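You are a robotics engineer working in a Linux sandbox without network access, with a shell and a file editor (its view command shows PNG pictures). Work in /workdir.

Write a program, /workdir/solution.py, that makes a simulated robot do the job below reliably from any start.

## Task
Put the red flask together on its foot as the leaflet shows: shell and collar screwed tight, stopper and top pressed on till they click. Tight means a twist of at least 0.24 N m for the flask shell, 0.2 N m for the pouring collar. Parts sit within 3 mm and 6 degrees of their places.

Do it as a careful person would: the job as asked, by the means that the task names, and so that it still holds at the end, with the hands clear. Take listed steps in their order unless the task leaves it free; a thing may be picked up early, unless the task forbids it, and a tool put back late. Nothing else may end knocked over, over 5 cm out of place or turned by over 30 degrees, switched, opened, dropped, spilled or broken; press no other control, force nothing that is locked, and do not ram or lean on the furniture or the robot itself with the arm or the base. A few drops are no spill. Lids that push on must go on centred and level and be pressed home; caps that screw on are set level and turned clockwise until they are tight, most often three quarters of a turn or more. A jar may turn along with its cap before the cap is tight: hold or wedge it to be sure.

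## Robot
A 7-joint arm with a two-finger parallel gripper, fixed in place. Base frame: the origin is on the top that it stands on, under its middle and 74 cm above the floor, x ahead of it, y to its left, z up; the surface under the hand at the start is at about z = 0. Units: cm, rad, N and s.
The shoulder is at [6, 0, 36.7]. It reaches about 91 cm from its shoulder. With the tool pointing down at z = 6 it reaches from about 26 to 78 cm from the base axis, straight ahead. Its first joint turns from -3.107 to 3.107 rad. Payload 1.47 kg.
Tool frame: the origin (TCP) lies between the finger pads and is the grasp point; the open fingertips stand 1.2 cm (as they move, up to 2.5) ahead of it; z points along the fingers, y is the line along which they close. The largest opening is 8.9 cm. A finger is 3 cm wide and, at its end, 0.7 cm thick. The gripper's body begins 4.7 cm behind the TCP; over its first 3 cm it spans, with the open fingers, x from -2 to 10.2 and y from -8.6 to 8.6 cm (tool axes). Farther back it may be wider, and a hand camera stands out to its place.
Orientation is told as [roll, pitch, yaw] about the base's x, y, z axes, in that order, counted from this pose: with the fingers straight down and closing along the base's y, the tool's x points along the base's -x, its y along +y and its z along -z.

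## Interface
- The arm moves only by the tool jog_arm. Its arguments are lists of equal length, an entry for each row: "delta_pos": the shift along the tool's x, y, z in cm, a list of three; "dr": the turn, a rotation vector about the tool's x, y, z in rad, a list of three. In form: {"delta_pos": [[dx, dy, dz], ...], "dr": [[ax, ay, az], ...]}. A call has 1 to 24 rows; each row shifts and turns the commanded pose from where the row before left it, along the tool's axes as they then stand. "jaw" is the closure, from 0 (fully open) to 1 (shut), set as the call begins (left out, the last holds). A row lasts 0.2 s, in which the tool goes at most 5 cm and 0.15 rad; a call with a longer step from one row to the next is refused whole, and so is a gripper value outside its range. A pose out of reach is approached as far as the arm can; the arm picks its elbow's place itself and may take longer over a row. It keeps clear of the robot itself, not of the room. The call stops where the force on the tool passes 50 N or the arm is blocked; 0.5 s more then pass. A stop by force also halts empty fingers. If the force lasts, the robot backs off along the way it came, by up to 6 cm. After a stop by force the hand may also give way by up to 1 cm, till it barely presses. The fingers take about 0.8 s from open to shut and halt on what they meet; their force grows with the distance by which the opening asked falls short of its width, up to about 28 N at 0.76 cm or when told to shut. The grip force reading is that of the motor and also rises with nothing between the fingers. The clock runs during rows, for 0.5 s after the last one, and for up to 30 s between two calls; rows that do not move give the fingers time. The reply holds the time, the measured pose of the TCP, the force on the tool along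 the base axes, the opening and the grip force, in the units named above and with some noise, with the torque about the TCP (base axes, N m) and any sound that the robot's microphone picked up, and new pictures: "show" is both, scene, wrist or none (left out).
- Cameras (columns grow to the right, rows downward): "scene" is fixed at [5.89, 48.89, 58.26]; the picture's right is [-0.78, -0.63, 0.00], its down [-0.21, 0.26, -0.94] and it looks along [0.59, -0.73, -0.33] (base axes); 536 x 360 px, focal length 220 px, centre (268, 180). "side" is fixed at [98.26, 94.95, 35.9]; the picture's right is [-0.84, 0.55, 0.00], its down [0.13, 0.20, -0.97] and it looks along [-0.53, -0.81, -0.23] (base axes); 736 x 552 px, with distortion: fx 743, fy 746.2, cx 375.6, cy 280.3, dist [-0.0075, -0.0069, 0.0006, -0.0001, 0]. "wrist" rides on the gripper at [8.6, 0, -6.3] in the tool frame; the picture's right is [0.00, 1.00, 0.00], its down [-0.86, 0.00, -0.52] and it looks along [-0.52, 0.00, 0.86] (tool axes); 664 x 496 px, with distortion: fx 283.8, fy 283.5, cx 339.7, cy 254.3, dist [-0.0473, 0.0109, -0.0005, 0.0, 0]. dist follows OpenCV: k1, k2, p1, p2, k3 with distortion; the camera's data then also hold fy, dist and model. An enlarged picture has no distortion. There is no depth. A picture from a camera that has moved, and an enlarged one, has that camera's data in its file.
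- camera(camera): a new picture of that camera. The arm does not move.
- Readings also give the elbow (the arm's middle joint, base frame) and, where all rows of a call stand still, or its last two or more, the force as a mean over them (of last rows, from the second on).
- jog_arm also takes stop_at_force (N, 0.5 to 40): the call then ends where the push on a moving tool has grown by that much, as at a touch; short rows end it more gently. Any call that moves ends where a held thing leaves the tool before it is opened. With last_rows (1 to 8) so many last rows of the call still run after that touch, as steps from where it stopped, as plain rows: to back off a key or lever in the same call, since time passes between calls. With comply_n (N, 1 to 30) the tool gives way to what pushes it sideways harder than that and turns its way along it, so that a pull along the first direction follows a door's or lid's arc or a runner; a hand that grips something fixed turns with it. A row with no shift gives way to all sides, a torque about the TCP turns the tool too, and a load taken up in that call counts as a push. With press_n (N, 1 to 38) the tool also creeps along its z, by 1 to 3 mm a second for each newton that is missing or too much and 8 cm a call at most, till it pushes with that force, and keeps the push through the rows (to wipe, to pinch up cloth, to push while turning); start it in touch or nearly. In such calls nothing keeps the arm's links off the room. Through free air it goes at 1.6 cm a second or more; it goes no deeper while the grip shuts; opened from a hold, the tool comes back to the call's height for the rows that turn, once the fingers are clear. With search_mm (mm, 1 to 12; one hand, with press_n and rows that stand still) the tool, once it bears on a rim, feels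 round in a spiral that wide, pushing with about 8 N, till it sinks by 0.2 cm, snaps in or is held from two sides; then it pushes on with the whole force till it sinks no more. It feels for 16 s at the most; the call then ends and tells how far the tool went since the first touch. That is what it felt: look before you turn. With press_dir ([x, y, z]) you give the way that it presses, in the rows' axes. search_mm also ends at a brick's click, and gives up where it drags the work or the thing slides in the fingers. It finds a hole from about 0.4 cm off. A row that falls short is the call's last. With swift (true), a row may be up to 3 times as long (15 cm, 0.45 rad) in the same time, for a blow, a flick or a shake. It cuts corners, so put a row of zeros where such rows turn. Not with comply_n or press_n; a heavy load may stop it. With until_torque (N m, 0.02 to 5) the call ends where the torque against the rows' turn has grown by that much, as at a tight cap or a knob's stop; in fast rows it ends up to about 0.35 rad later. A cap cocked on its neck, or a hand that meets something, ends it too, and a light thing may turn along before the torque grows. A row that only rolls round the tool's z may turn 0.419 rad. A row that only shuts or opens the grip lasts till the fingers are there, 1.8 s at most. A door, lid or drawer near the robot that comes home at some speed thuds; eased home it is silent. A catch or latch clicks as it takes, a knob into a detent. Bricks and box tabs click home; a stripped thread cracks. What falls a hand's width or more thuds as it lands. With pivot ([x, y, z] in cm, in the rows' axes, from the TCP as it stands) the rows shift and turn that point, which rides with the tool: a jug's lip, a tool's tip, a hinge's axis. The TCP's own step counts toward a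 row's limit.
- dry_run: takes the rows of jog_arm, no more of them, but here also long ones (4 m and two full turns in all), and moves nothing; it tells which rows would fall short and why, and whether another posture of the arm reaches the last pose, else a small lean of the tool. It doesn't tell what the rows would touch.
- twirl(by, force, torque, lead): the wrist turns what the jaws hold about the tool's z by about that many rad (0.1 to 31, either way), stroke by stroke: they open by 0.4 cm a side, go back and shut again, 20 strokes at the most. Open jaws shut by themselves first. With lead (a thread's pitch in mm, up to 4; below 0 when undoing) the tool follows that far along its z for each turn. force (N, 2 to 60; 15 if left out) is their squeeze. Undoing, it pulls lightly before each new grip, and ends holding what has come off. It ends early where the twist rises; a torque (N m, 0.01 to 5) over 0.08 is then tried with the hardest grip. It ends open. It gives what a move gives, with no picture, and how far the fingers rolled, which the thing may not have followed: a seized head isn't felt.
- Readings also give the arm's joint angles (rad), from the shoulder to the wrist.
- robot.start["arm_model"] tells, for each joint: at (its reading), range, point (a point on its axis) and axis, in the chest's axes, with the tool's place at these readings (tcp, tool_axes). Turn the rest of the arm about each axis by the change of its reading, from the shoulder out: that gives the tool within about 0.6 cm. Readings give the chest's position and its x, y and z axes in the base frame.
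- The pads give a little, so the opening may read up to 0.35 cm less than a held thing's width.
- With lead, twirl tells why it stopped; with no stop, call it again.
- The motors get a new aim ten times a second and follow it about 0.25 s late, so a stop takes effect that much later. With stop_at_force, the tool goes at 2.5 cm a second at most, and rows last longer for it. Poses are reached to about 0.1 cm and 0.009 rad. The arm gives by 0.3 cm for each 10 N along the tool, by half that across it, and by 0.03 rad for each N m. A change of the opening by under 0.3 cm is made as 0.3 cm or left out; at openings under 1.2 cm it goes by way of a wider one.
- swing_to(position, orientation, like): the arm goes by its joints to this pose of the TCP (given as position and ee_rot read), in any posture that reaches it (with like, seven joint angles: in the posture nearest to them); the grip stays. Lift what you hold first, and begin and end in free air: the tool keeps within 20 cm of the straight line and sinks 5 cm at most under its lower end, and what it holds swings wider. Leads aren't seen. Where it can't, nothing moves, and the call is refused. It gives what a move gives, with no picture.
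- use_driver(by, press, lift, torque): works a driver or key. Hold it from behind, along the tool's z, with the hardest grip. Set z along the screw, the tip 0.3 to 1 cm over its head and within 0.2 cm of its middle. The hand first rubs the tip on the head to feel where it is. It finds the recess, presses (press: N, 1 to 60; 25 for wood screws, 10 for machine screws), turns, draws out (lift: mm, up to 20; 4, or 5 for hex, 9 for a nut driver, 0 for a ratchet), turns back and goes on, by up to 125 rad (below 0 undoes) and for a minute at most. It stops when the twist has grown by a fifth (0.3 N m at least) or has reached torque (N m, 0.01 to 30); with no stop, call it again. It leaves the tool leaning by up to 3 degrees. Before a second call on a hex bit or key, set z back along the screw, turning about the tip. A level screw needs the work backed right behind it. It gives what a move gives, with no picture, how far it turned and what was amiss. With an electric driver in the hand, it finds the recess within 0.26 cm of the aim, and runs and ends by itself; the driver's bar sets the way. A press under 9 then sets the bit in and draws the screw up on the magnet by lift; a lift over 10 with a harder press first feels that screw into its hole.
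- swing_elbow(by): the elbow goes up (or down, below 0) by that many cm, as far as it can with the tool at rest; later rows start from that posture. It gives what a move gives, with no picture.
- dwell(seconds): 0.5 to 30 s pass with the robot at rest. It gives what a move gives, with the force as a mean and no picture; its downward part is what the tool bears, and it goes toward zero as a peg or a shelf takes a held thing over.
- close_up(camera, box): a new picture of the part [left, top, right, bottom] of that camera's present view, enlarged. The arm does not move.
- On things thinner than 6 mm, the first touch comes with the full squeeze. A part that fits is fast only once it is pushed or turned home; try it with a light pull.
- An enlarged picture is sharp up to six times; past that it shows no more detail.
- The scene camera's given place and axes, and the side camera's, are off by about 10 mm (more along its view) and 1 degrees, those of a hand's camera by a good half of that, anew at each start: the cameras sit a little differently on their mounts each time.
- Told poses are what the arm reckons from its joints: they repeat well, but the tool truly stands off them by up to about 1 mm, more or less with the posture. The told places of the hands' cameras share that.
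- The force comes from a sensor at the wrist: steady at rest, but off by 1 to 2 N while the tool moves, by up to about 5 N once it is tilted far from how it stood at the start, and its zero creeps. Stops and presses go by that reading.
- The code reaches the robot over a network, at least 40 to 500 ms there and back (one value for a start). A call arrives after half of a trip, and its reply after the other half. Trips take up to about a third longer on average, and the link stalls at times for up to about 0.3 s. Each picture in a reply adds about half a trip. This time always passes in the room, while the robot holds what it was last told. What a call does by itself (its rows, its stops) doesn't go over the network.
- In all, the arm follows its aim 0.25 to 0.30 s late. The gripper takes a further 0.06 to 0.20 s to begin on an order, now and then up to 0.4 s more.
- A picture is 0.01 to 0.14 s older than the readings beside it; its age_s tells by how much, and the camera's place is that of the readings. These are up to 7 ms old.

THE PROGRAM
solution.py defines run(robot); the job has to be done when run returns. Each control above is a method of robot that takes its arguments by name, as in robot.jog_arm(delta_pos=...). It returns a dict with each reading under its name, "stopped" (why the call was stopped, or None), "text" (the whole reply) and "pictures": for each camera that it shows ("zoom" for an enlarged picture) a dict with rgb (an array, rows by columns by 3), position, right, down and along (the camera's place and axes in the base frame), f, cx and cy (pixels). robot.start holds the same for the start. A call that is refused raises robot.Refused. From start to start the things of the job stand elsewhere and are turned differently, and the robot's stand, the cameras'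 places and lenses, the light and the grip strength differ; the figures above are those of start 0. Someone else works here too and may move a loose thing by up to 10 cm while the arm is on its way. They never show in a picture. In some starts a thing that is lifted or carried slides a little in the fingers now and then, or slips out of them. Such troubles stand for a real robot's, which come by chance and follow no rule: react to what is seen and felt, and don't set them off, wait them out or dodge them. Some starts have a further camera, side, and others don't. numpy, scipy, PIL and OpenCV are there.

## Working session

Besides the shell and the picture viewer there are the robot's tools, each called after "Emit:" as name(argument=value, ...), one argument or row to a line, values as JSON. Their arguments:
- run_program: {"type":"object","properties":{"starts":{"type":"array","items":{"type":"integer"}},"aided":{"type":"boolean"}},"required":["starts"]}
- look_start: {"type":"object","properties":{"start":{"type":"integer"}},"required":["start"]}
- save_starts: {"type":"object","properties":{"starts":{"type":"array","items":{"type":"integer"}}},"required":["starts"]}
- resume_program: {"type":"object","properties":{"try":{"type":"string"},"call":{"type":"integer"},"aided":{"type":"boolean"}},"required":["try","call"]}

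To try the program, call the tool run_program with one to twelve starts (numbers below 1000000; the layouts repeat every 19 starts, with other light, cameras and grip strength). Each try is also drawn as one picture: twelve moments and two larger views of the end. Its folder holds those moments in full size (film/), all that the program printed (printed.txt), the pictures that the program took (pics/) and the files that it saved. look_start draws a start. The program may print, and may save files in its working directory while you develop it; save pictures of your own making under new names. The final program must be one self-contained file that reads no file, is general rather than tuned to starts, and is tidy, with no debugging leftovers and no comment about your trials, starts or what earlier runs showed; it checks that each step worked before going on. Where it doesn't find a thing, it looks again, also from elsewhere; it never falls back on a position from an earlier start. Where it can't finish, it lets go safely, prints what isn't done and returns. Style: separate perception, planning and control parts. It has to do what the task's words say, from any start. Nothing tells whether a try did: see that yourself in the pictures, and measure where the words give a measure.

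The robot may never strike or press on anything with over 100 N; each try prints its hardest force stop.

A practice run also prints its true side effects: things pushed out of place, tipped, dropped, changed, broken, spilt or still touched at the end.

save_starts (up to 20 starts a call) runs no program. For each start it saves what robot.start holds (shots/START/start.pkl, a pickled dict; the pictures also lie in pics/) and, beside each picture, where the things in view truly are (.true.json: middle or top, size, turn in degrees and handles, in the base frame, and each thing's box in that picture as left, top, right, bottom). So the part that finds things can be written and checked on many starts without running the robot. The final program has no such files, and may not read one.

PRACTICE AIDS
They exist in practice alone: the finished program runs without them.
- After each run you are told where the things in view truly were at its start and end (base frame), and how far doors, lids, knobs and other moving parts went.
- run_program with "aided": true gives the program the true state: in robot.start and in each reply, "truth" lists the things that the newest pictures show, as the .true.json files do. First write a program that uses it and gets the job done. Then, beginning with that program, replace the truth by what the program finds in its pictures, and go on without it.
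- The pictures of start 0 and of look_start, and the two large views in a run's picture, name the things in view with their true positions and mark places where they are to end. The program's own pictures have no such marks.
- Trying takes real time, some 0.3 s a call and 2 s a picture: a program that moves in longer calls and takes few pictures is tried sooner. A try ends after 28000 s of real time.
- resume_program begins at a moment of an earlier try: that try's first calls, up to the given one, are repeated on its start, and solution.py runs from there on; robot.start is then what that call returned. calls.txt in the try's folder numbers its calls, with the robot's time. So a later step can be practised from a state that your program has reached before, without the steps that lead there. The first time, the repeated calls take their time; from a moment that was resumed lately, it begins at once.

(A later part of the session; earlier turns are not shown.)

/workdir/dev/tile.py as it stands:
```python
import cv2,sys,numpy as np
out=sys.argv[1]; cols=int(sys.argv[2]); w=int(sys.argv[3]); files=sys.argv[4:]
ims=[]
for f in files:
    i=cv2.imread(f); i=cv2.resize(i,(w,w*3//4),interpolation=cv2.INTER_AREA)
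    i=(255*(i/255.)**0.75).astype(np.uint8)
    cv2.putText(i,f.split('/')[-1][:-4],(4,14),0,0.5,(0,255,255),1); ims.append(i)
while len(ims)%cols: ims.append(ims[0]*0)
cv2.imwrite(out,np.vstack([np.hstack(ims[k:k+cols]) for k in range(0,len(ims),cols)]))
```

Emit:
run_program(
  starts=[3],
  aided=true,
)

```text
start 3: the program ran to its end; ended at 54 s after 34 calls; force stops 0; side effects: none; picture: runs/004_start3/film.png
truly, at the start (base frame, cm): rubber cushion middle [61.0, 25.2, 3.3], turned -135.0 degrees; glass liner middle [51.5, -1.3, 9.3], turned -135.0 degrees; neck seal middle [67.7, 31.2, 3.7], turned -135.0 degrees; flask shell middle [43.7, -9.1, 9.8], turned -135.0 degrees; pouring collar middle [42.6, 7.6, 3.7], turned -135.0 degrees; flask stopper middle [36.3, 1.2, 4.2], turned -135.0 degrees; flask top middle [70.9, 21.0, 4.8], turned -135.0 degrees; flask foot middle [56.1, 11.8, 3.5], turned -135.0 degrees; flask board middle [56.1, 11.8, 1.8], turned -135.0 degrees
truly, at the end (base frame, cm): rubber cushion middle [61.0, 25.2, 3.3], turned -135.0 degrees; glass liner middle [51.5, -1.3, 9.3], turned -135.0 degrees; neck seal middle [67.7, 31.2, 3.7], turned -135.0 degrees; flask shell middle [43.7, -9.1, 9.8], turned -135.0 degrees; pouring collar middle [42.6, 7.6, 3.7], turned -135.0 degrees; flask stopper middle [36.3, 1.2, 4.2], turned -135.0 degrees; flask top middle [70.9, 21.0, 4.8], turned -135.0 degrees; flask foot middle [56.1, 11.8, 3.5], turned -135.0 degrees; flask board middle [56.1, 11.8, 1.8], turned -135.0 degrees; flask leaflet middle [90.9, 10.7, 13.3], turned -135.0 degrees
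8.9 8.88 [48.8, 19.17, 3.61] [-0.1, -0.2, 0.7] stopped in row 19: the force on the tool changed by as much as was asked; the commanded pose now lies on the row's line, as far along as the tool got 9.3
    [48.8, 19.17, 3.62] [-0.3, -0.2, 0.5] 0.1
7.4 7.4 [48.71, 19.26, 4.15] [0.2, -0.1, 0.4] stopped in row 11: the force on the tool changed by as much as was asked; the commanded pose now lies on the row's line, as far along as the tool got 15.8
    [48.71, 19.26, 4.15] [0.1, 0.1, 0.3] 0.0
6 5.99 [48.63, 19.19, 4.51] [0.3, 0.0, 0.7] stopped in row 9: the force on the tool changed by as much as was asked; the commanded pose now lies on the row's line, as far along as the tool got 21.9
    [48.63, 19.19, 4.51] [0.2, 0.2, 0.6] 0.0
5.3 5.29 [48.64, 19.21, 4.63] [0.0, -0.1, 0.6] stopped in row 9: the force on the tool changed by as much as was asked; the commanded pose now lies on the row's line, as far along as the tool got 28.1
    [48.64, 19.21, 4.63] [0.1, 0.2, 0.3] 0.0
4.6 4.59 [48.74, 19.24, 4.74] [0.4, -0.2, 0.6] stopped in row 8: the force on the tool changed by as much as was asked; the commanded pose now lies on the row's line, as far along as the tool got 33.9
    [48.73, 19.24, 4.74] [0.2, -0.1, 0.4] 0.4
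3.4 3.4 [48.65, 19.25, 4.85] [0.2, -0.1, 0.3] stopped in row 8: the force on the tool changed by as much as was asked; the commanded pose now lies on the row's line, as far along as the tool got 39.6
    [48.65, 19.25, 4.86] [0.1, -0.1, 0.0] 0.1
2 2.0 [48.7, 19.17, 4.91] [0.1, 0.0, 0.5] stopped in row 7: the force on the tool changed by as much as was asked; the commanded pose now lies on the row's line, as far along as the tool got 45.3
    [48.7, 19.17, 4.91] [0.2, -0.2, 0.5] 0.4
0 0.0 [48.7, 19.23, 4.8] [0.3, -0.3, 0.2] stopped in row 8: the force on the tool changed by as much as was asked; the commanded pose now lies on the row's line, as far along as the tool got 51.4
    [48.7, 19.23, 4.8] [0.2, -0.1, 0.2] 22.6
clock: 52.6
position: [48.7, 19.23, 4.8]
ee_rot: [0.003, -0.005, -0.782]
ft_force: [0.2, -0.1, 0.2]
mean force: [0.26, -0.13, 0.28]
wrist_torque: [0.01, 0.03, 0.01]
width: 0.0
gripper_force: 22.6
joint angles: [0.461, 0.555, -0.031, 2.231, 0.037, 0.353, -1.962]
elbow: [23.91, 8.72, 58.79]
chest position: [0.0, 0.01, 36.68]
chest axes: [[1.0, 0.0, 0.0], [0.0, 1.0, 0.0], [0.0, 0.0, 1.0]]
```

```bash
cd /workdir && cat > dev/ctl.py <<'EOF'
import numpy as np, cv2, pickle
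from scipy.spatial.transform import Rotation as Rot
R0=np.diag([-1.,1.,-1.])
def rot_of(e): return Rot.from_euler('xyz',e).as_matrix()@R0
def tip(w): return float(np.interp(w,[0,2,3.4,4.6,5.3,6,7.4,8.9],[2.41,2.52,2.46,2.35,2.24,2.12,1.76,1.22]))
class Arm:
    def __init__(s,robot):
        s.r=robot; s.truth={}; s.note(robot.start); s.sync(); s.n=0
    def sync(s): s.cp=s.p.copy(); s.cR=s.R.copy()
    def note(s,r):
        s.last=r
        if 'position' in r:
            s.p=np.array(r['position'],float); s.R=rot_of(r['ee_rot'])
        for t in r.get('truth',[]): s.truth[t['name']]=t
        return r
    def log(s,tag):
        r=s.last
        extra=[l for l in r['text'].split('\n') if l.split(':')[0] not in('clock','position','ee_rot','ft_force','wrist_torque','width','gripper_force','joint angles','elbow','chest position','chest axes',"joints allow a turn about the tool's z of",'truth')]
        print(f"[{s.n}] {tag}: t={r['clock']} p={r['position']} e={r['ee_rot']} F={r['ft_force']} T={r['wrist_torque']} w={r['width']} g={r['gripper_force']} j7={r['joint angles'][6]}",extra)
    def call(s,name,**kw):
        s.n+=1
        return s.note(getattr(s.r,name)(**kw))
    def go(s,p,e=None,step=4.0,**kw):
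        R=s.cR if e is None else rot_of(e)
        p=np.array(p,float); p0=s.cp.copy()
        rv=Rot.from_matrix(s.cR.T@R).as_rotvec()
        n=max(1,int(np.ceil(max(np.linalg.norm(p-s.cp)/step,np.linalg.norm(rv)/0.14))))
        d=(p-s.cp)/n; Rc=s.cR.copy(); dp=[];dr=[]
        for i in range(n):
            dp.append((Rc.T@d).tolist()); dr.append((rv/n).tolist()); Rc=Rc@Rot.from_rotvec(rv/n).as_matrix()
        s.cp=p; s.cR=R
        for i in range(0,n,24):
            k=kw if i+24>=n else {a:b for a,b in kw.items() if a!='show'}
            r=s.call('jog_arm',delta_pos=dp[i:i+24],dr=dr[i:i+24],**k)
            if r['stopped']:
                u=d/max(np.linalg.norm(d),1e-9); s.cp=p0+u*((s.p-p0)@u); break
        return r
    def fine(s,p,e,**kw):
        p=np.array(p,float); s.go(p,e,**kw); R=rot_of(e)
        for i in range(2):
            if np.linalg.norm(p-s.p)<0.03 and np.linalg.norm(Rot.from_matrix(s.R.T@R).as_rotvec())<0.003: break
            dp=s.R.T@(p-s.p); dr=Rot.from_matrix(s.R.T@R).as_rotvec()
            s.call('jog_arm',delta_pos=[dp.tolist(),[0,0,0]],dr=[dr.tolist(),[0,0,0]])
            s.log('  fix')
    def jaw(s,w,**kw):
        return s.call('jog_arm',delta_pos=[[0,0,0]],dr=[[0,0,0]],jaw=float(np.clip(1-w/8.9,0,1)),**kw)
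    def z(s,z,**kw): return s.go([s.cp[0],s.cp[1],z],**kw)
    def look(s,*names):
        s.call('camera',camera='scene'); s.call('camera',camera='side')
        for n in names:
            t=s.truth[n]; print('   TRUE',n,t['centre'],t['tilt'],t['yaw'],t['foot_top_z'])
    def zoom(s,cam,P,h):
        c=s.call('camera',camera=cam)['pictures'][cam]; u=proj(c,P)
        return s.call('close_up',camera=cam,box=[int(u[0]-h*4/3),int(u[1]-h),int(u[0]+h*4/3),int(u[1]+h)])
def proj(c,P):
    d=np.array(P,float)-c['position']; z=d@c['along']
    x=d@c['right']/z; y=d@c['down']/z
    if 'dist' in c:
        k1,k2,p1,p2,k3=c['dist']; r2=x*x+y*y; g=1+k1*r2+k2*r2*r2+k3*r2**3
        x,y=x*g+2*p1*x*y+p2*(r2+2*x*x),y*g+p1*(r2+2*y*y)+2*p2*x*y
    return np.stack([c['cx']+c['f']*x,c['cy']+c.get('fy',c['f'])*y],-1)
EOF
cat dev/ctl.py > solution.py; cat >> solution.py <<'EOF'
E=[0,0,-0.785]
def pick(a,n,w,ztip,ws,H):
    P=a.truth[n]['centre']
    a.z(H); a.go([P[0],P[1],H],E); a.jaw(min(8.9,w+2))
    a.fine([P[0],P[1],ztip+tip(w)],E); a.log('at '+n)
    for x in ws:
        a.jaw(x); a.log('close %.2f'%x)
    a.z(a.cp[2]+3,show='wrist'); a.log('lift'); a.zoom('wrist',a.p+[0,0,-2],120)
    a.z(H); a.log('up')
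def run(robot):
    a=Arm(robot)
    F=np.array(a.truth['flask foot']['centre'])
    pick(a,'rubber cushion',4.6,3.6,[4.8,4.45,4.1],24)
    a.go([F[0],F[1],24]); a.fine([F[0],F[1],9],E); a.look('rubber cushion')
    a.z(6,step=0.2,stop_at_force=3); a.log('down'); a.look('rubber cushion')
    a.jaw(5.3); a.log('open'); a.z(10,show='wrist'); a.look('rubber cushion')
    a.jaw(0.3); a.z(4.5,step=0.3,stop_at_force=5); a.log('press'); a.look('rubber cushion')
    a.z(10)
    pick(a,'glass liner',5.6,10.2,[5.2],24)
    a.z(20); a.go([F[0],F[1],20]); a.fine([F[0],F[1],15.5],E); a.look('glass liner')
    a.z(12,step=0.2,stop_at_force=4); a.log('down'); a.look('glass liner')
    a.jaw(7); a.log('open'); a.z(24,show='wrist'); a.look('glass liner')
    pick(a,'neck seal',4.5,3.3,[4.7,4.35,4.0],24)
    a.go([F[0],F[1],24]); a.fine([F[0],F[1],20],E); a.look('neck seal')
    a.zoom('wrist',a.p+[0,0,-2],120)
    a.z(17,step=0.2,stop_at_force=3); a.log('down'); a.look('neck seal','glass liner')
    a.zoom('wrist',a.p+[0,0,-2],120)
    a.jaw(6); a.log('open'); a.z(24,show='wrist'); a.look('neck seal','glass liner')
EOF
```

```text
(no output)
```

Emit:
run_program(
  starts=[3],
  aided=true,
)

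```text
start 3: the program ran to its end; ended at 97 s after 86 calls; force stops 0; side effects: none; picture: runs/005_start3/film.png
truly, at the start (base frame, cm): rubber cushion middle [61.0, 25.2, 3.3], turned -135.0 degrees; glass liner middle [51.5, -1.3, 9.3], turned -135.0 degrees; neck seal middle [67.7, 31.2, 3.7], turned -135.0 degrees; flask shell middle [43.7, -9.1, 9.8], turned -135.0 degrees; pouring collar middle [42.6, 7.6, 3.7], turned -135.0 degrees; flask stopper middle [36.3, 1.2, 4.2], turned -135.0 degrees; flask top middle [70.9, 21.0, 4.8], turned -135.0 degrees; flask foot middle [56.1, 11.8, 3.5], turned -135.0 degrees; flask board middle [56.1, 11.8, 1.8], turned -135.0 degrees
truly, at the end (base frame, cm): rubber cushion middle [56.1, 11.8, 3.8], turned -135.0 degrees; glass liner middle [56.0, 11.8, 10.2], turned -135.0 degrees; neck seal middle [67.7, 31.2, 3.7], turned -132.0 degrees; flask shell middle [43.7, -9.1, 9.8], turned -135.0 degrees; pouring collar middle [42.6, 7.5, 3.7], turned -135.0 degrees; flask stopper middle [36.3, 1.2, 4.2], turned -135.0 degrees; flask top middle [70.9, 21.0, 4.8], turned -135.0 degrees; flask foot middle [56.1, 11.8, 3.5], turned -135.0 degrees; flask board middle [56.1, 11.8, 1.8], turned -135.0 degrees; flask leaflet middle [90.9, 10.7, 13.3], turned -135.0 degrees
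's line, as far along as the tool got"]
   TRUE glass liner [56.0, 11.8, 10.3] 0 -135.0 [3.4, 17.1]
[53] open: t=63.0 p=[56.13, 11.75, 13.45] e=[0.002, 0.001, -0.785] F=[0.2, -0.2, 0.1] T=[0.03, 0.03, 0.01] w=6.99 g=0.0 j7=-2.19 ['mean force: [0.19, -0.19, 0.38]']
   TRUE glass liner [56.0, 11.8, 10.2] 0 -135.0 [3.4, 17.1]
[61]   fix: t=72.6 p=[67.73, 31.26, 5.69] e=[0.002, 0.002, -0.785] F=[0.5, -0.3, -0.1] T=[0.04, 0.07, 0.0] w=6.48 g=0.1 j7=-1.902 []
[62]   fix: t=73.7 p=[67.72, 31.22, 5.66] e=[0.0, -0.007, -0.785] F=[0.6, -0.3, -0.2] T=[0.05, 0.08, 0.0] w=6.48 g=0.1 j7=-1.897 []
[62] at neck seal: t=73.7 p=[67.72, 31.22, 5.66] e=[0.0, -0.007, -0.785] F=[0.6, -0.3, -0.2] T=[0.05, 0.08, 0.0] w=6.48 g=0.1 j7=-1.897 []
[63] close 4.70: t=75.1 p=[67.76, 31.2, 5.64] e=[0.0, -0.007, -0.785] F=[0.3, -0.2, -0.2] T=[0.03, 0.04, 0.0] w=4.67 g=0.0 j7=-1.897 ['mean force: [0.38, -0.07, -0.15]']
[64] close 4.35: t=76.6 p=[67.76, 31.2, 5.63] e=[0.0, -0.007, -0.785] F=[0.5, -0.2, -0.2] T=[0.03, 0.07, 0.0] w=4.32 g=0.3 j7=-1.897 ['mean force: [0.35, -0.07, -0.12]']
[65] close 4.00: t=77.7 p=[67.78, 31.22, 5.64] e=[0.002, -0.007, -0.785] F=[1.4, 0.5, -0.5] T=[0.02, 0.04, 0.01] w=4.05 g=2.5 j7=-1.897 ['mean force: [0.79, 0.21, -0.14]']
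[66] lift: t=78.7 p=[67.57, 31.1, 8.33] e=[-0.003, -0.005, -0.785] F=[0.1, -0.4, -1.4] T=[0.04, 0.03, 0.0] w=3.92 g=0.0 j7=-1.895 []
[69] up: t=81.2 p=[67.68, 31.21, 24.01] e=[0.0, -0.007, -0.785] F=[0.5, 0.0, 0.2] T=[0.0, 0.07, -0.01] w=3.92 g=0.1 j7=-1.901 []
[72]   fix: t=86.2 p=[56.04, 11.75, 20.04] e=[0.002, 0.002, -0.785] F=[0.4, -0.1, 0.1] T=[0.0, 0.07, 0.0] w=3.92 g=0.1 j7=-2.164 []
[73]   fix: t=87.3 p=[56.16, 11.84, 19.92] e=[0.0, 0.002, -0.785] F=[0.6, 0.1, 0.1] T=[-0.01, 0.09, 0.0] w=3.92 g=0.1 j7=-2.162 []
   TRUE neck seal [67.7, 31.2, 3.7] 0 -132.0 [3.4, 4.0]
[78] down: t=91.9 p=[56.17, 11.84, 17.97] e=[0.0, 0.002, -0.785] F=[0.2, 0.1, 0.5] T=[-0.01, 0.07, 0.0] w=3.92 g=0.1 j7=-2.166 ["stopped in row 12: the force on the tool changed by as much as was asked; the commanded pose now lies on the row's line, as far along as the tool got"]
   TRUE neck seal [67.7, 31.2, 3.7] 0 -132.0 [3.4, 4.0]
   TRUE glass liner [56.0, 11.8, 10.2] 0 -135.0 [3.4, 17.1]
[83] open: t=94.7 p=[56.17, 11.84, 17.97] e=[0.0, 0.002, -0.785] F=[0.4, -0.1, -0.1] T=[0.01, 0.05, 0.01] w=6.05 g=0.1 j7=-2.166 ['mean force: [0.35, 0.05, -0.06]']
   TRUE neck seal [67.7, 31.2, 3.7] 0 -132.0 [3.4, 4.0]
   TRUE glass liner [56.0, 11.8, 10.2] 0 -135.0 [3.4, 17.1]
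```

```bash
cd /workdir && cut -c1-260 runs/005_start3/printed.txt | head -50; python3 dev/tile.py pics/t1.png 3 560 $(ls runs/005_start3/pics/*zoom.png)
```

```text
[5]   fix: t=7.4 p=[61.0, 25.23, 5.97] e=[0.007, 0.004, -0.787] F=[0.1, 0.0, -0.1] T=[0.0, 0.02, 0.0] w=6.59 g=0.1 j7=-1.984 []
[6]   fix: t=8.6 p=[61.05, 25.18, 5.95] e=[-0.003, -0.003, -0.779] F=[0.1, 0.0, -0.3] T=[0.0, 0.02, 0.0] w=6.59 g=0.0 j7=-1.981 []
[6] at rubber cushion: t=8.6 p=[61.05, 25.18, 5.95] e=[-0.003, -0.003, -0.779] F=[0.1, 0.0, -0.3] T=[0.0, 0.02, 0.0] w=6.59 g=0.0 j7=-1.981 []
[7] close 4.80: t=9.9 p=[61.05, 25.18, 5.95] e=[-0.003, -0.003, -0.779] F=[0.1, -0.1, -0.2] T=[0.01, 0.02, 0.0] w=4.81 g=0.0 j7=-1.981 ['mean force: [0.07, -0.05, -0.16]']
[8] close 4.45: t=11.4 p=[61.05, 25.19, 5.97] e=[-0.003, -0.003, -0.779] F=[0.1, 0.1, 0.2] T=[-0.01, 0.01, 0.0] w=4.32 g=2.1 j7=-1.981 ['mean force: [0.08, -0.04, 0.08]']
[9] close 4.10: t=12.6 p=[61.05, 25.18, 5.99] e=[-0.003, -0.003, -0.779] F=[0.0, 0.0, 0.3] T=[-0.01, 0.01, 0.0] w=4.16 g=2.9 j7=-1.981 ['mean force: [0.03, 0.02, 0.4]']
[10] lift: t=13.7 p=[61.04, 25.2, 8.96] e=[-0.001, -0.003, -0.779] F=[0.2, -0.1, -0.3] T=[0.01, 0.03, 0.0] w=4.16 g=3.3 j7=-1.997 []
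[13] up: t=16.2 p=[61.04, 25.23, 24.01] e=[-0.003, -0.003, -0.779] F=[0.3, 0.0, -0.3] T=[0.01, 0.04, 0.0] w=4.16 g=3.3 j7=-1.965 []
[16]   fix: t=20.4 p=[56.05, 11.74, 9.03] e=[-0.004, -0.004, -0.787] F=[0.3, 0.1, -0.1] T=[-0.01, 0.05, 0.01] w=4.16 g=3.6 j7=-2.208 []
[17]   fix: t=21.6 p=[56.07, 11.81, 8.88] e=[0.005, 0.005, -0.787] F=[-0.2, -0.3, -0.5] T=[0.03, -0.01, 0.0] w=4.16 g=3.1 j7=-2.22 []
   TRUE rubber cushion [56.0, 11.9, 6.3] 1 -136.0 [5.3, 7.2]
[20] down: t=25.6 p=[56.09, 11.83, 6.95] e=[0.007, 0.003, -0.787] F=[0.3, 0.1, 0.4] T=[0.0, 0.03, 0.0] w=4.16 g=3.4 j7=-2.225 ["stopped in row 12: the force on the tool changed by as much as was asked; the commanded pose now lies on the row's line, as far alon
   TRUE rubber cushion [56.0, 11.9, 4.3] 1 -136.0 [3.3, 5.2]
[23] open: t=27.5 p=[56.08, 11.83, 6.94] e=[0.007, 0.003, -0.787] F=[0.2, 0.0, -0.2] T=[-0.01, 0.02, 0.0] w=5.32 g=0.0 j7=-2.225 ['mean force: [0.22, 0.03, -0.09]']
   TRUE rubber cushion [56.1, 11.8, 3.8] 0 -136.0 [2.9, 4.7]
[28] press: t=35.4 p=[56.08, 11.86, 5.81] e=[0.002, 0.005, -0.787] F=[0.5, -0.2, -0.1] T=[0.04, 0.07, 0.01] w=0.0 g=0.0 j7=-2.215 ["stopped in row 17: the force on the tool changed by as much as was asked; the commanded pose now lies on the row's line, as far 
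   TRUE rubber cushion [56.1, 11.8, 3.8] 0 -136.0 [2.9, 4.7]
[36]   fix: t=44.6 p=[51.5, -1.18, 12.33] e=[0.002, -0.003, -0.786] F=[0.3, -0.1, 0.1] T=[0.01, 0.05, 0.01] w=7.64 g=0.3 j7=-2.477 []
[37]   fix: t=45.8 p=[51.48, -1.35, 12.44] e=[0.002, -0.003, -0.786] F=[0.4, 0.0, 0.0] T=[0.0, 0.06, 0.0] w=7.64 g=0.0 j7=-2.48 []
[37] at glass liner: t=45.8 p=[51.48, -1.35, 12.44] e=[0.002, -0.003, -0.786] F=[0.4, 0.0, 0.0] T=[0.0, 0.06, 0.0] w=7.64 g=0.0 j7=-2.48 []
[38] close 5.20: t=47.3 p=[51.52, -1.36, 12.47] e=[0.004, 0.002, -0.785] F=[0.6, 0.1, 0.1] T=[0.0, 0.05, 0.0] w=5.48 g=18.6 j7=-2.487 ['mean force: [0.61, 0.0, 0.18]']
[39] lift: t=48.6 p=[51.51, -1.32, 15.46] e=[0.002, 0.002, -0.784] F=[0.2, -0.1, -1.2] T=[0.01, 0.03, 0.0] w=5.48 g=18.4 j7=-2.459 []
[42] up: t=50.8 p=[51.5, -1.36, 24.06] e=[0.003, 0.002, -0.785] F=[0.1, 0.1, -0.8] T=[-0.01, 0.01, 0.0] w=5.48 g=18.5 j7=-2.405 []
[46]   fix: t=55.7 p=[56.11, 11.87, 15.52] e=[-0.005, 0.002, -0.785] F=[0.5, -0.1, -1.0] T=[0.02, 0.07, 0.01] w=5.48 g=18.7 j7=-2.178 []
[47]   fix: t=56.8 p=[56.06, 11.72, 15.59] e=[0.003, 0.001, -0.785] F=[0.3, -0.1, -1.1] T=[0.01, 0.04, 0.01] w=5.48 g=18.7 j7=-2.187 []
   TRUE glass liner [55.9, 11.8, 12.3] 1 -135.0 [5.5, 19.2]
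[50] down: t=60.9 p=[56.13, 11.75, 13.46] e=[0.002, 0.001, -0.785] F=[0.0, -0.2, 0.9] T=[0.0, 0.06, 0.0] w=5.48 g=18.8 j7=-2.19 ["stopped in row 13: the force on the tool changed by as much as was asked; the commanded pose now lies on the row's line, as far al
   TRUE glass liner [56.0, 11.8, 10.3] 0 -135.0 [3.4, 17.1]
[53] open: t=63.0 p=[56.13, 11.75, 13.45] e=[0.002, 0.001, -0.785] F=[0.2, -0.2, 0.1] T=[0.03, 0.03, 0.01] w=6.99 g=0.0 j7=-2.19 ['mean force: [0.19, -0.19, 0.38]']
   TRUE glass liner [56.0, 11.8, 10.2] 0 -135.0 [3.4, 17.1]
[61]   fix: t=72.6 p=[67.73, 31.26, 5.69] e=[0.002, 0.002, -0.785] F=[0.5, -0.3, -0.1] T=[0.04, 0.07, 0.0] w=6.48 g=0.1 j7=-1.902 []
[62]   fix: t=73.7 p=[67.72, 31.22, 5.66] e=[0.0, -0.007, -0.785] F=[0.6, -0.3, -0.2] T=[0.05, 0.08, 0.0] w=6.48 g=0.1 j7=-1.897 []
[62] at neck seal: t=73.7 p=[67.72, 31.22, 5.66] e=[0.0, -0.007, -0.785] F=[0.6, -0.3, -0.2] T=[0.05, 0.08, 0.0] w=6.48 g=0.1 j7=-1.897 []
[63] close 4.70: t=75.1 p=[67.76, 31.2, 5.64] e=[0.0, -0.007, -0.785] F=[0.3, -0.2, -0.2] T=[0.03, 0.04, 0.0] w=4.67 g=0.0 j7=-1.897 ['mean force: [0.38, -0.07, -0.15]']
[64] close 4.35: t=76.6 p=[67.76, 31.2, 5.63] e=[0.0, -0.007, -0.785] F=[0.5, -0.2, -0.2] T=[0.03, 0.07, 0.0] w=4.32 g=0.3 j7=-1.897 ['mean force: [0.35, -0.07, -0.12]']
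[65] close 4.00: t=77.7 p=[67.78, 31.22, 5.64] e=[0.002, -0.007, -0.785] F=[1.4, 0.5, -0.5] T=[0.02, 0.04, 0.01] w=4.05 g=2.5 j7=-1.897 ['mean force: [0.79, 0.21, -0.14]']
[66] lift: t=78.7 p=[67.57, 31.1, 8.33] e=[-0.003, -0.005, -0.785] F=[0.1, -0.4, -1.4] T=[0.04, 0.03, 0.0] w=3.92 g=0.0 j7=-1.895 []
[69] up: t=81.2 p=[67.68, 31.21, 24.01] e=[0.0, -0.007, -0.785] F=[0.5, 0.0, 0.2] T=[0.0, 0.07, -0.01] w=3.92 g=0.1 j7=-1.901 []
[72]   fix: t=86.2 p=[56.04, 11.75, 20.04] e=[0.002, 0.002, -0.785] F=[0.4, -0.1, 0.1] T=[0.0, 0.07, 0.0] w=3.92 g=0.1 j7=-2.164 []
[73]   fix: t=87.3 p=[56.16, 11.84, 19.92] e=[0.0, 0.002, -0.785] F=[0.6, 0.1, 0.1] T=[-0.01, 0.09, 0.0] w=3.92 g=0.1 j7=-2.162 []
   TRUE neck seal [67.7, 31.2, 3.7] 0 -132.0 [3.4, 4.0]
[78] down: t=91.9 p=[56.17, 11.84, 17.97] e=[0.0, 0.002, -0.785] F=[0.2, 0.1, 0.5] T=[-0.01, 0.07, 0.0] w=3.92 g=0.1 j7=-2.166 ["stopped in row 12: the force on the tool changed by as much as was asked; the commanded pose now lies on the row's line, as far alo
   TRUE neck seal [67.7, 31.2, 3.7] 0 -132.0 [3.4, 4.0]
   TRUE glass liner [56.0, 11.8, 10.2] 0 -135.0 [3.4, 17.1]
[83] open: t=94.7 p=[56.17, 11.84, 17.97] e=[0.0, 0.002, -0.785] F=[0.4, -0.1, -0.1] T=[0.01, 0.05, 0.01] w=6.05 g=0.1 j7=-2.166 ['mean force: [0.35, 0.05, -0.06]']
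   TRUE neck seal [67.7, 31.2, 3.7] 0 -132.0 [3.4, 4.0]
   TRUE glass liner [56.0, 11.8, 10.2] 0 -135.0 [3.4, 17.1]
```

View /workdir/pics/t1.png

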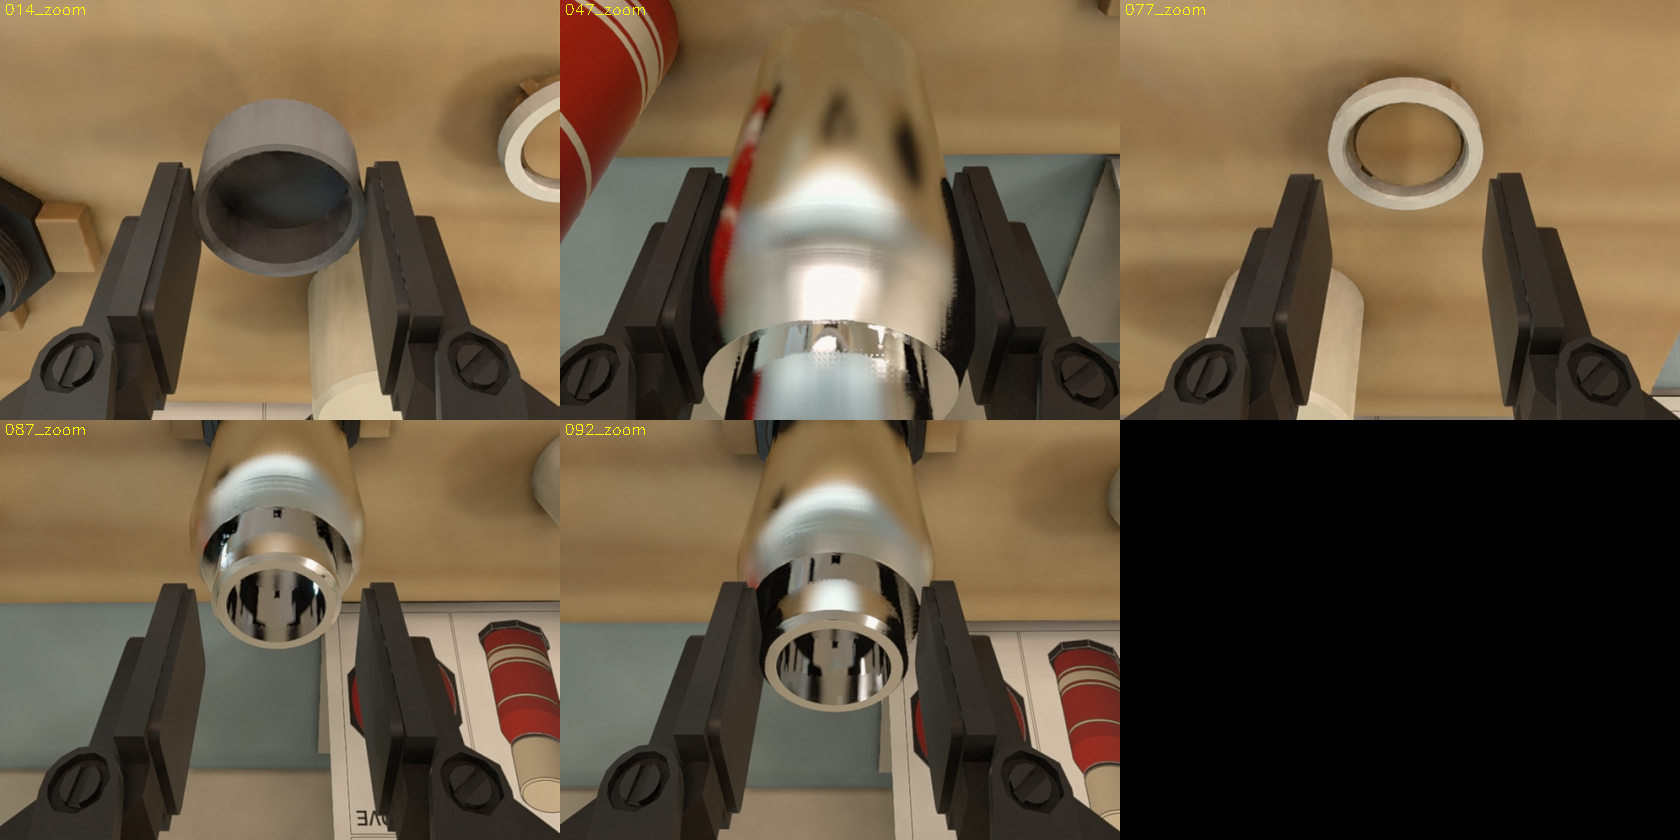

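```bash
cd /workdir && cat dev/ctl.py > solution.py; cat >> solution.py <<'EOF'
E=[0,0,-0.785]
def run(robot):
    a=Arm(robot)
    F=np.array(a.truth['flask foot']['centre'])
    P=np.array(a.truth['neck seal']['centre'])
    a.go([P[0],P[1],24],E); a.jaw(5.6)
    a.go([P[0],P[1],3.5+2.4],E); a.log('at')
    a.zoom('wrist',P,70)
    for x in (4.9,4.5,4.15,3.8):
        a.jaw(x); a.log('close %.2f'%x); a.call('dwell',seconds=0.5); a.log(' dwell')
        a.zoom('wrist',P,70)
    for k in range(4):
        a.z(a.cp[2]+0.2); a.log('lift'); a.look('neck seal')
    a.z(a.cp[2]+3); a.log('lift'); a.look('neck seal')
    a.zoom('wrist',P+[0,0,2],100)
    a.z(24); a.go([F[0],F[1],24]); a.look('neck seal'); a.log('over')
    a.zoom('side',P,46)
EOF
```

```text
(no output)
```

Emit:
run_program(
  starts=[3],
  aided=true,
)

```text
start 3: the program crashed; ended at 35 s after 42 calls; force stops 0; side effects: none; picture: runs/006_start3/film.png
truly, at the start (base frame, cm): rubber cushion middle [61.0, 25.2, 3.3], turned -135.0 degrees; glass liner middle [51.5, -1.3, 9.3], turned -135.0 degrees; neck seal middle [67.7, 31.2, 3.7], turned -135.0 degrees; flask shell middle [43.7, -9.1, 9.8], turned -135.0 degrees; pouring collar middle [42.6, 7.6, 3.7], turned -135.0 degrees; flask stopper middle [36.3, 1.2, 4.2], turned -135.0 degrees; flask top middle [70.9, 21.0, 4.8], turned -135.0 degrees; flask foot middle [56.1, 11.8, 3.5], turned -135.0 degrees; flask board middle [56.1, 11.8, 1.8], turned -135.0 degrees
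truly, at the end (base frame, cm): rubber cushion middle [61.0, 25.2, 3.3], turned -135.0 degrees; glass liner middle [51.5, -1.3, 9.3], turned -135.0 degrees; neck seal middle [67.6, 31.1, 3.7], turned -135.0 degrees; flask shell middle [43.7, -9.1, 9.8], turned -135.0 degrees; pouring collar middle [42.6, 7.5, 3.7], turned -135.0 degrees; flask stopper middle [36.3, 1.2, 4.2], turned -135.0 degrees; flask top middle [70.9, 21.0, 4.8], turned -135.0 degrees; flask foot middle [56.1, 11.8, 3.5], turned -135.0 degrees; flask board middle [56.1, 11.8, 1.8], turned -135.0 degrees; flask leaflet middle [90.9, 10.7, 13.3], turned -135.0 degrees
 force: [0.12, 0.05, -0.03]']
[14] close 4.15: t=15.4 p=[67.66, 31.28, 5.93] e=[0.001, -0.002, -0.78] F=[0.9, 0.5, 0.0] T=[0.01, 0.03, 0.0] w=4.13 g=0.5 j7=-1.923 ['mean force: [0.36, 0.23, 0.06]']
[15]  dwell: t=16.7 p=[67.66, 31.28, 5.91] e=[0.001, -0.002, -0.78] F=[0.6, 0.5, 0.1] T=[-0.02, 0.03, 0.0] w=4.13 g=0.7 j7=-1.923 ['mean force: [0.74, 0.58, 0.12]']
[18] close 3.80: t=19.1 p=[67.68, 31.29, 5.92] e=[0.001, -0.002, -0.779] F=[1.0, 0.5, 0.0] T=[0.07, -0.04, 0.08] w=4.0 g=5.6 j7=-1.925 ['mean force: [1.04, 0.74, -0.07]']
[19]  dwell: t=20.3 p=[67.68, 31.29, 5.92] e=[0.002, -0.001, -0.78] F=[1.4, 0.8, -0.2] T=[0.07, -0.07, -0.05] w=4.0 g=5.1 j7=-1.923 ['mean force: [1.15, 0.84, -0.07]']
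[22] lift: t=22.0 p=[67.67, 31.29, 5.94] e=[0.002, 0.0, -0.778] F=[1.9, 2.5, -3.2] T=[0.06, -0.01, 0.05] w=3.97 g=5.1 j7=-1.927 []
   TRUE neck seal [67.7, 31.2, 3.7] 0 -135.0 [3.4, 4.1]
[25] lift: t=23.5 p=[67.68, 31.16, 6.27] e=[0.002, -0.002, -0.78] F=[0.4, 0.0, -0.2] T=[-0.02, 0.07, 0.0] w=3.81 g=1.1 j7=-1.925 ['stopped in row 1: the held thing left the tool; the commanded pose is now the measured one']
   TRUE neck seal [67.6, 31.1, 3.8] 3 -135.0 [3.4, 4.2]
[28] lift: t=25.3 p=[67.66, 31.16, 6.44] e=[0.0, -0.002, -0.78] F=[0.3, -0.2, -0.1] T=[0.04, 0.04, 0.0] w=3.75 g=0.1 j7=-1.925 []
   TRUE neck seal [67.6, 31.1, 3.7] 0 -135.0 [3.4, 4.0]
[31] lift: t=27.0 p=[67.69, 31.2, 6.69] e=[0.002, -0.002, -0.78] F=[0.2, -0.1, -0.4] T=[0.01, 0.04, 0.0] w=3.75 g=0.0 j7=-1.925 []
   TRUE neck seal [67.6, 31.1, 3.7] 0 -135.0 [3.4, 4.0]
[34] lift: t=28.9 p=[67.69, 31.17, 9.78] e=[0.004, -0.004, -0.78] F=[0.7, -0.3, 0.4] T=[0.05, 0.09, 0.0] w=3.75 g=0.1 j7=-1.923 []
   TRUE neck seal [67.6, 31.1, 3.7] 0 -135.0 [3.4, 4.0]
   TRUE neck seal [67.6, 31.1, 3.7] 0 -135.0 [3.4, 4.0]
Traceback (most recent call last):
  File "solution.py", line 77, in run
    a.z(24); a.go([F[0],F[1],24]); a.look('neck seal'); a.log('over')
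                                                        ~~~~~^^^^^^^^
  File "solution.py", line 19, in log
    print(f"[{s.n}] {tag}: t={r['clock']} p={r['position']} e={r['ee_rot']} F={r['ft_force']} T={r['wrist_torque']} w={r['width']} g={r['gripper_force']} j7={r['joint angles'][6]}",extra)
                              ~^^^^^^^^^
KeyError: 'clock'
```

```bash
cd /workdir && cut -c1-200 runs/006_start3/printed.txt | head -8; python3 dev/tile.py pics/t1.png 3 560 $(ls runs/006_start3/pics/*zoom.png)
```

```text
[3] at: t=7.1 p=[67.63, 31.23, 5.86] e=[0.0, -0.002, -0.78] F=[0.1, -0.3, -0.2] T=[0.05, 0.03, 0.0] w=5.59 g=0.0 j7=-1.923 []
[6] close 4.90: t=8.9 p=[67.65, 31.23, 5.9] e=[0.0, -0.002, -0.78] F=[0.1, -0.1, 0.1] T=[0.01, 0.02, 0.0] w=4.89 g=0.1 j7=-1.923 ['mean force: [0.1, 0.0, -0.03]']
[7]  dwell: t=10.2 p=[67.65, 31.23, 5.91] e=[0.0, -0.002, -0.78] F=[0.0, -0.2, 0.0] T=[0.03, 0.0, 0.0] w=4.89 g=0.1 j7=-1.923 ['mean force: [0.1, -0.01, -0.05]']
[10] close 4.50: t=12.4 p=[67.65, 31.24, 5.9] e=[0.0, -0.002, -0.78] F=[0.0, 0.0, 0.0] T=[0.0, 0.01, 0.0] w=4.48 g=0.1 j7=-1.923 ['mean force: [0.1, 0.01, -0.03]']
[11]  dwell: t=13.6 p=[67.65, 31.24, 5.9] e=[0.0, -0.002, -0.78] F=[0.1, 0.2, -0.1] T=[-0.03, 0.02, 0.0] w=4.48 g=0.2 j7=-1.923 ['mean force: [0.12, 0.05, -0.03]']
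[14] close 4.15: t=15.4 p=[67.66, 31.28, 5.93] e=[0.001, -0.002, -0.78] F=[0.9, 0.5, 0.0] T=[0.01, 0.03, 0.0] w=4.13 g=0.5 j7=-1.923 ['mean force: [0.36, 0.23, 0.06]']
[15]  dwell: t=16.7 p=[67.66, 31.28, 5.91] e=[0.001, -0.002, -0.78] F=[0.6, 0.5, 0.1] T=[-0.02, 0.03, 0.0] w=4.13 g=0.7 j7=-1.923 ['mean force: [0.74, 0.58, 0.12]']
[18] close 3.80: t=19.1 p=[67.68, 31.29, 5.92] e=[0.001, -0.002, -0.779] F=[1.0, 0.5, 0.0] T=[0.07, -0.04, 0.08] w=4.0 g=5.6 j7=-1.925 ['mean force: [1.04, 0.74, -0.07]']
```

View /workdir/pics/t1.png

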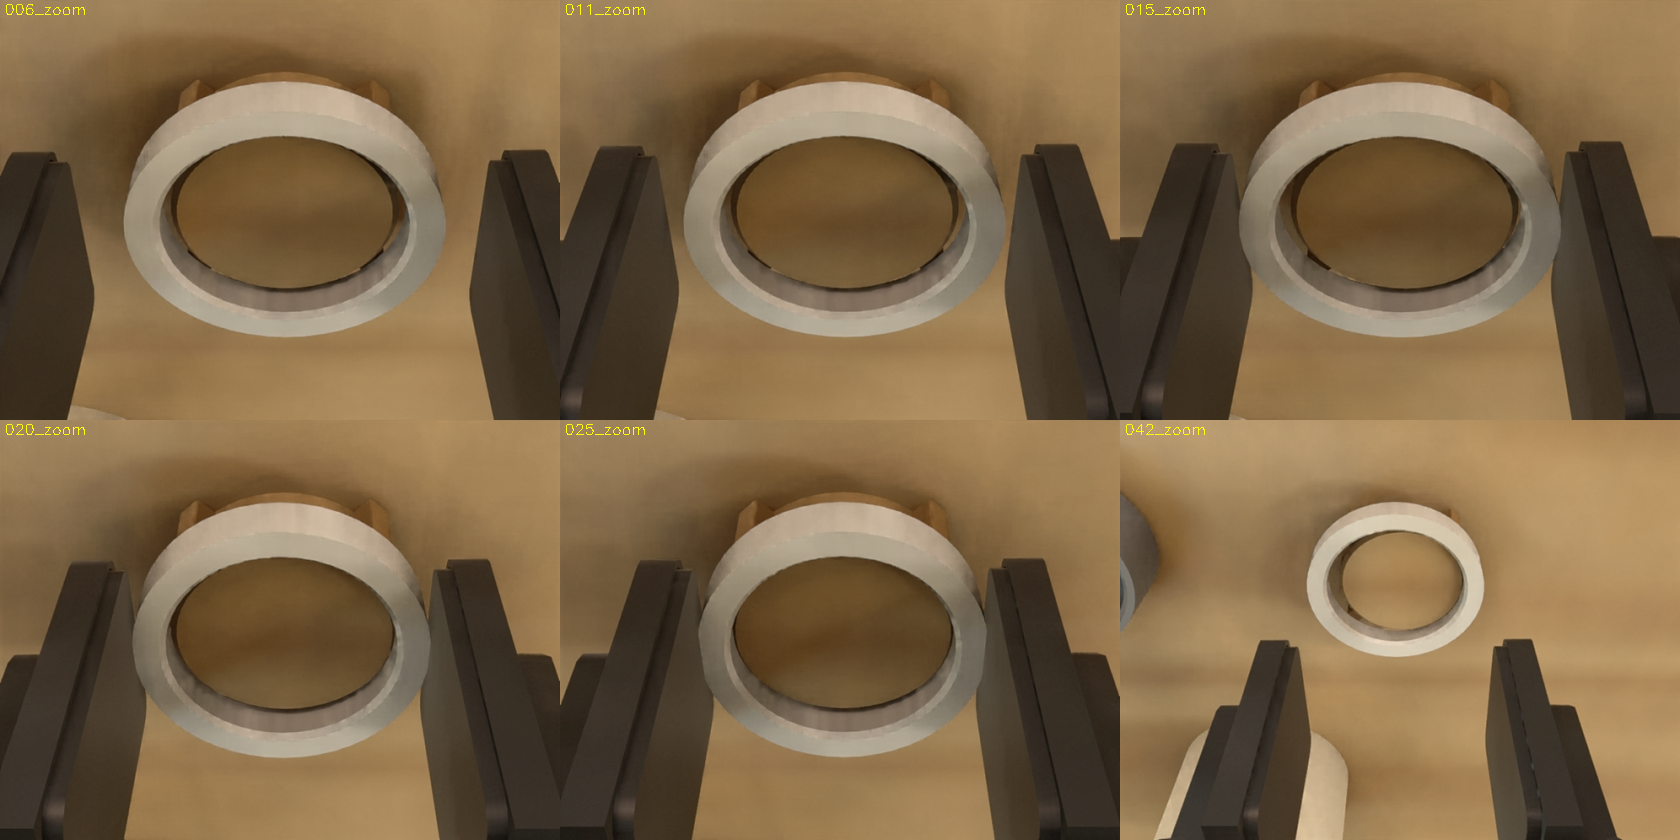

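```bash
cd /workdir && python3 - <<'EOF'
s=open('dev/ctl.py').read()
s=s.replace("        s.last=r\n        if 'position' in r:\n","        if 'position' in r:\n            s.last=r\n")
open('dev/ctl.py','w').write(s)
EOF
cat dev/ctl.py > solution.py; cat >> solution.py <<'EOF'
E=[0,0,-0.785]
def pick(a,n,w,ztip,ws,H):
    P=a.truth[n]['centre']
    a.z(H); a.go([P[0],P[1],H],E); a.jaw(min(8.9,w+2))
    a.go([P[0],P[1],ztip+tip(w)],E); a.log('at '+n)
    for x in ws:
        a.jaw(x); a.log('close %.2f'%x)
    a.z(a.cp[2]+1,step=0.25); a.log('lift')
    a.z(a.cp[2]+2,show='wrist'); a.log('lift'); a.zoom('wrist',a.p+[0,0,-2],120)
    a.z(H); a.log('up')
def run(robot):
    a=Arm(robot)
    F=np.array(a.truth['flask foot']['centre'])
    pick(a,'rubber cushion',4.6,3.6,[4.3],24)
    a.go([F[0],F[1],24]); a.go([F[0],F[1],9],E); 
    a.z(6,step=0.2,stop_at_force=3); a.log('down'); a.look('rubber cushion')
    a.jaw(5.3); a.log('open'); a.z(10,show='wrist'); a.look('rubber cushion')
    pick(a,'glass liner',5.6,10.2,[5.2],24)
    a.z(20); a.go([F[0],F[1],20]); a.go([F[0],F[1],15.5],E); a.look('glass liner')
    a.z(12,step=0.2,stop_at_force=4); a.log('down'); a.look('glass liner')
    a.jaw(7); a.log('open'); a.z(24,show='wrist'); a.look('glass liner')
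    pick(a,'neck seal',4.5,3.1,[4.33],24)
    a.go([F[0],F[1],24]); a.go([F[0],F[1],20.2],E); a.look('neck seal')
    a.zoom('wrist',a.p+[0,0,-2],120)
    a.z(17,step=0.2,stop_at_force=2); a.log('down'); a.look('neck seal','glass liner')
    a.zoom('wrist',a.p+[0,0,-2],120)
    a.jaw(6); a.log('open'); a.z(24,show='wrist'); a.look('neck seal','glass liner')
    a.zoom('wrist',[F[0],F[1],16],80); a.zoom('side',[F[0],F[1],16],46)
    pick(a,'flask shell',4.6,15.4,[0],34)
    a.go([F[0],F[1],34]); a.look('flask shell'); a.log('over'); a.zoom('side',[F[0],F[1],17],60)
    a.z(21,step=0.5,stop_at_force=3); a.log('down'); a.look('flask shell','neck seal','glass liner')
    a.z(17,step=0.2,stop_at_force=4); a.log('down'); a.look('flask shell','neck seal','glass liner')
    a.zoom('side',[F[0],F[1],5],46); a.zoom('wrist',a.p+[0,0,-2],140)
EOF
```

```text
(no output)
```

Emit:
run_program(
  starts=[3],
  aided=true,
)

```text
start 3: the program ran to its end; ended at 108 s after 96 calls; force stops 0; side effects: fk shell is still touched; picture: runs/007_start3/film.png
truly, at the start (base frame, cm): rubber cushion middle [61.0, 25.2, 3.3], turned -135.0 degrees; glass liner middle [51.5, -1.3, 9.3], turned -135.0 degrees; neck seal middle [67.7, 31.2, 3.7], turned -135.0 degrees; flask shell middle [43.7, -9.1, 9.8], turned -135.0 degrees; pouring collar middle [42.6, 7.6, 3.7], turned -135.0 degrees; flask stopper middle [36.3, 1.2, 4.2], turned -135.0 degrees; flask top middle [70.9, 21.0, 4.8], turned -135.0 degrees; flask foot middle [56.1, 11.8, 3.5], turned -135.0 degrees; flask board middle [56.1, 11.8, 1.8], turned -135.0 degrees
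truly, at the end (base frame, cm): glass liner middle [56.0, 11.8, 10.3], turned -135.0 degrees; neck seal middle [67.7, 31.2, 3.7], turned -134.0 degrees; flask shell middle [56.1, 11.8, 11.7], turned -135.0 degrees; pouring collar middle [42.6, 7.6, 3.7], turned -135.0 degrees; flask stopper middle [36.3, 1.2, 4.2], turned -135.0 degrees; flask top middle [70.9, 21.0, 4.8], turned -135.0 degrees; flask foot middle [56.1, 11.8, 3.5], turned -135.0 degrees; flask board middle [56.1, 11.8, 1.8], turned -135.0 degrees; flask leaflet middle [90.9, 10.7, 13.3], turned -135.0 degrees
01] e=[-0.002, 0.0, -0.787] F=[0.3, -0.1, 0.0] T=[0.02, 0.05, 0.0] w=4.29 g=0.1 j7=-1.913 []
   TRUE neck seal [67.7, 31.2, 3.7] 0 -134.0 [3.4, 4.0]
[58] down: t=69.0 p=[56.13, 11.78, 17.71] e=[-0.002, 0.0, -0.785] F=[0.4, -0.2, 0.1] T=[0.03, 0.07, 0.0] w=4.35 g=1.7 j7=-2.175 ["stopped in row 15: the force on the tool changed by as much as was asked; the commanded pose now lies on the row's line, as far along as the tool got"]
   TRUE neck seal [67.7, 31.2, 3.7] 0 -134.0 [3.4, 4.0]
   TRUE glass liner [56.1, 11.9, 10.2] 0 -135.0 [3.4, 17.1]
[63] open: t=72.1 p=[56.09, 11.86, 17.73] e=[-0.002, 0.0, -0.785] F=[0.3, -0.2, 0.0] T=[0.02, 0.05, 0.01] w=6.05 g=0.0 j7=-2.173 ['mean force: [0.3, -0.24, -0.02]']
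   TRUE neck seal [67.7, 31.2, 3.7] 0 -134.0 [3.4, 4.0]
   TRUE glass liner [56.1, 11.9, 10.2] 0 -135.0 [3.4, 17.1]
[74] at flask shell: t=83.8 p=[43.71, -9.1, 17.73] e=[-0.004, 0.002, -0.785] F=[0.3, 0.1, 0.1] T=[-0.01, 0.04, 0.01] w=6.64 g=0.1 j7=-2.588 []
[75] close 0.00: t=85.8 p=[43.78, -9.11, 17.98] e=[0.0, -0.005, -0.785] F=[1.0, 0.1, 3.7] T=[-0.01, 0.13, 0.0] w=4.29 g=27.6 j7=-2.585 ['mean force: [0.72, 0.0, 2.84]']
[76] lift: t=87.4 p=[43.66, -9.07, 18.77] e=[0.0, -0.003, -0.785] F=[0.7, 0.2, -0.9] T=[-0.02, 0.1, 0.0] w=4.29 g=27.6 j7=-2.573 []
[77] lift: t=88.3 p=[43.67, -9.07, 20.81] e=[0.0, -0.003, -0.785] F=[0.7, -0.1, -0.8] T=[0.02, 0.09, -0.01] w=4.29 g=27.1 j7=-2.552 []
[80] up: t=90.7 p=[43.63, -9.08, 34.02] e=[0.0, -0.003, -0.785] F=[0.5, 0.0, -0.9] T=[0.01, 0.07, 0.0] w=4.29 g=27.9 j7=-2.494 []
   TRUE flask shell [56.0, 11.8, 25.9] 0 -135.0 [18.4, 33.3]
[83] over: t=93.6 p=[56.01, 11.8, 34.01] e=[0.0, -0.003, -0.785] F=[0.2, 0.3, -0.7] T=[-0.04, 0.03, 0.0] w=4.29 g=27.7 j7=-2.135 []
[87] down: t=102.7 p=[56.06, 11.78, 21.07] e=[0.0, -0.003, -0.785] F=[0.3, -0.1, -0.8] T=[0.01, 0.04, 0.0] w=4.29 g=27.6 j7=-2.162 []
   TRUE flask shell [56.1, 11.8, 12.9] 0 -135.0 [5.5, 20.3]
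   TRUE neck seal [67.7, 31.2, 3.7] 0 -134.0 [3.4, 4.0]
   TRUE glass liner [56.1, 11.9, 10.2] 0 -135.0 [3.4, 17.1]
[90] down: t=105.6 p=[56.11, 11.77, 19.89] e=[0.0, -0.003, -0.785] F=[1.0, 0.1, 0.4] T=[-0.03, 0.13, 0.01] w=4.29 g=27.7 j7=-2.166 ["stopped in row 7: the force on the tool changed by as much as was asked; the commanded pose now lies on the row's line, as far along as the tool got"]
   TRUE flask shell [56.1, 11.8, 11.7] 0 -135.0 [4.3, 19.1]
   TRUE neck seal [67.7, 31.2, 3.7] 0 -134.0 [3.4, 4.0]
   TRUE glass liner [56.0, 11.8, 10.3] 0 -135.0 [3.4, 17.1]
```

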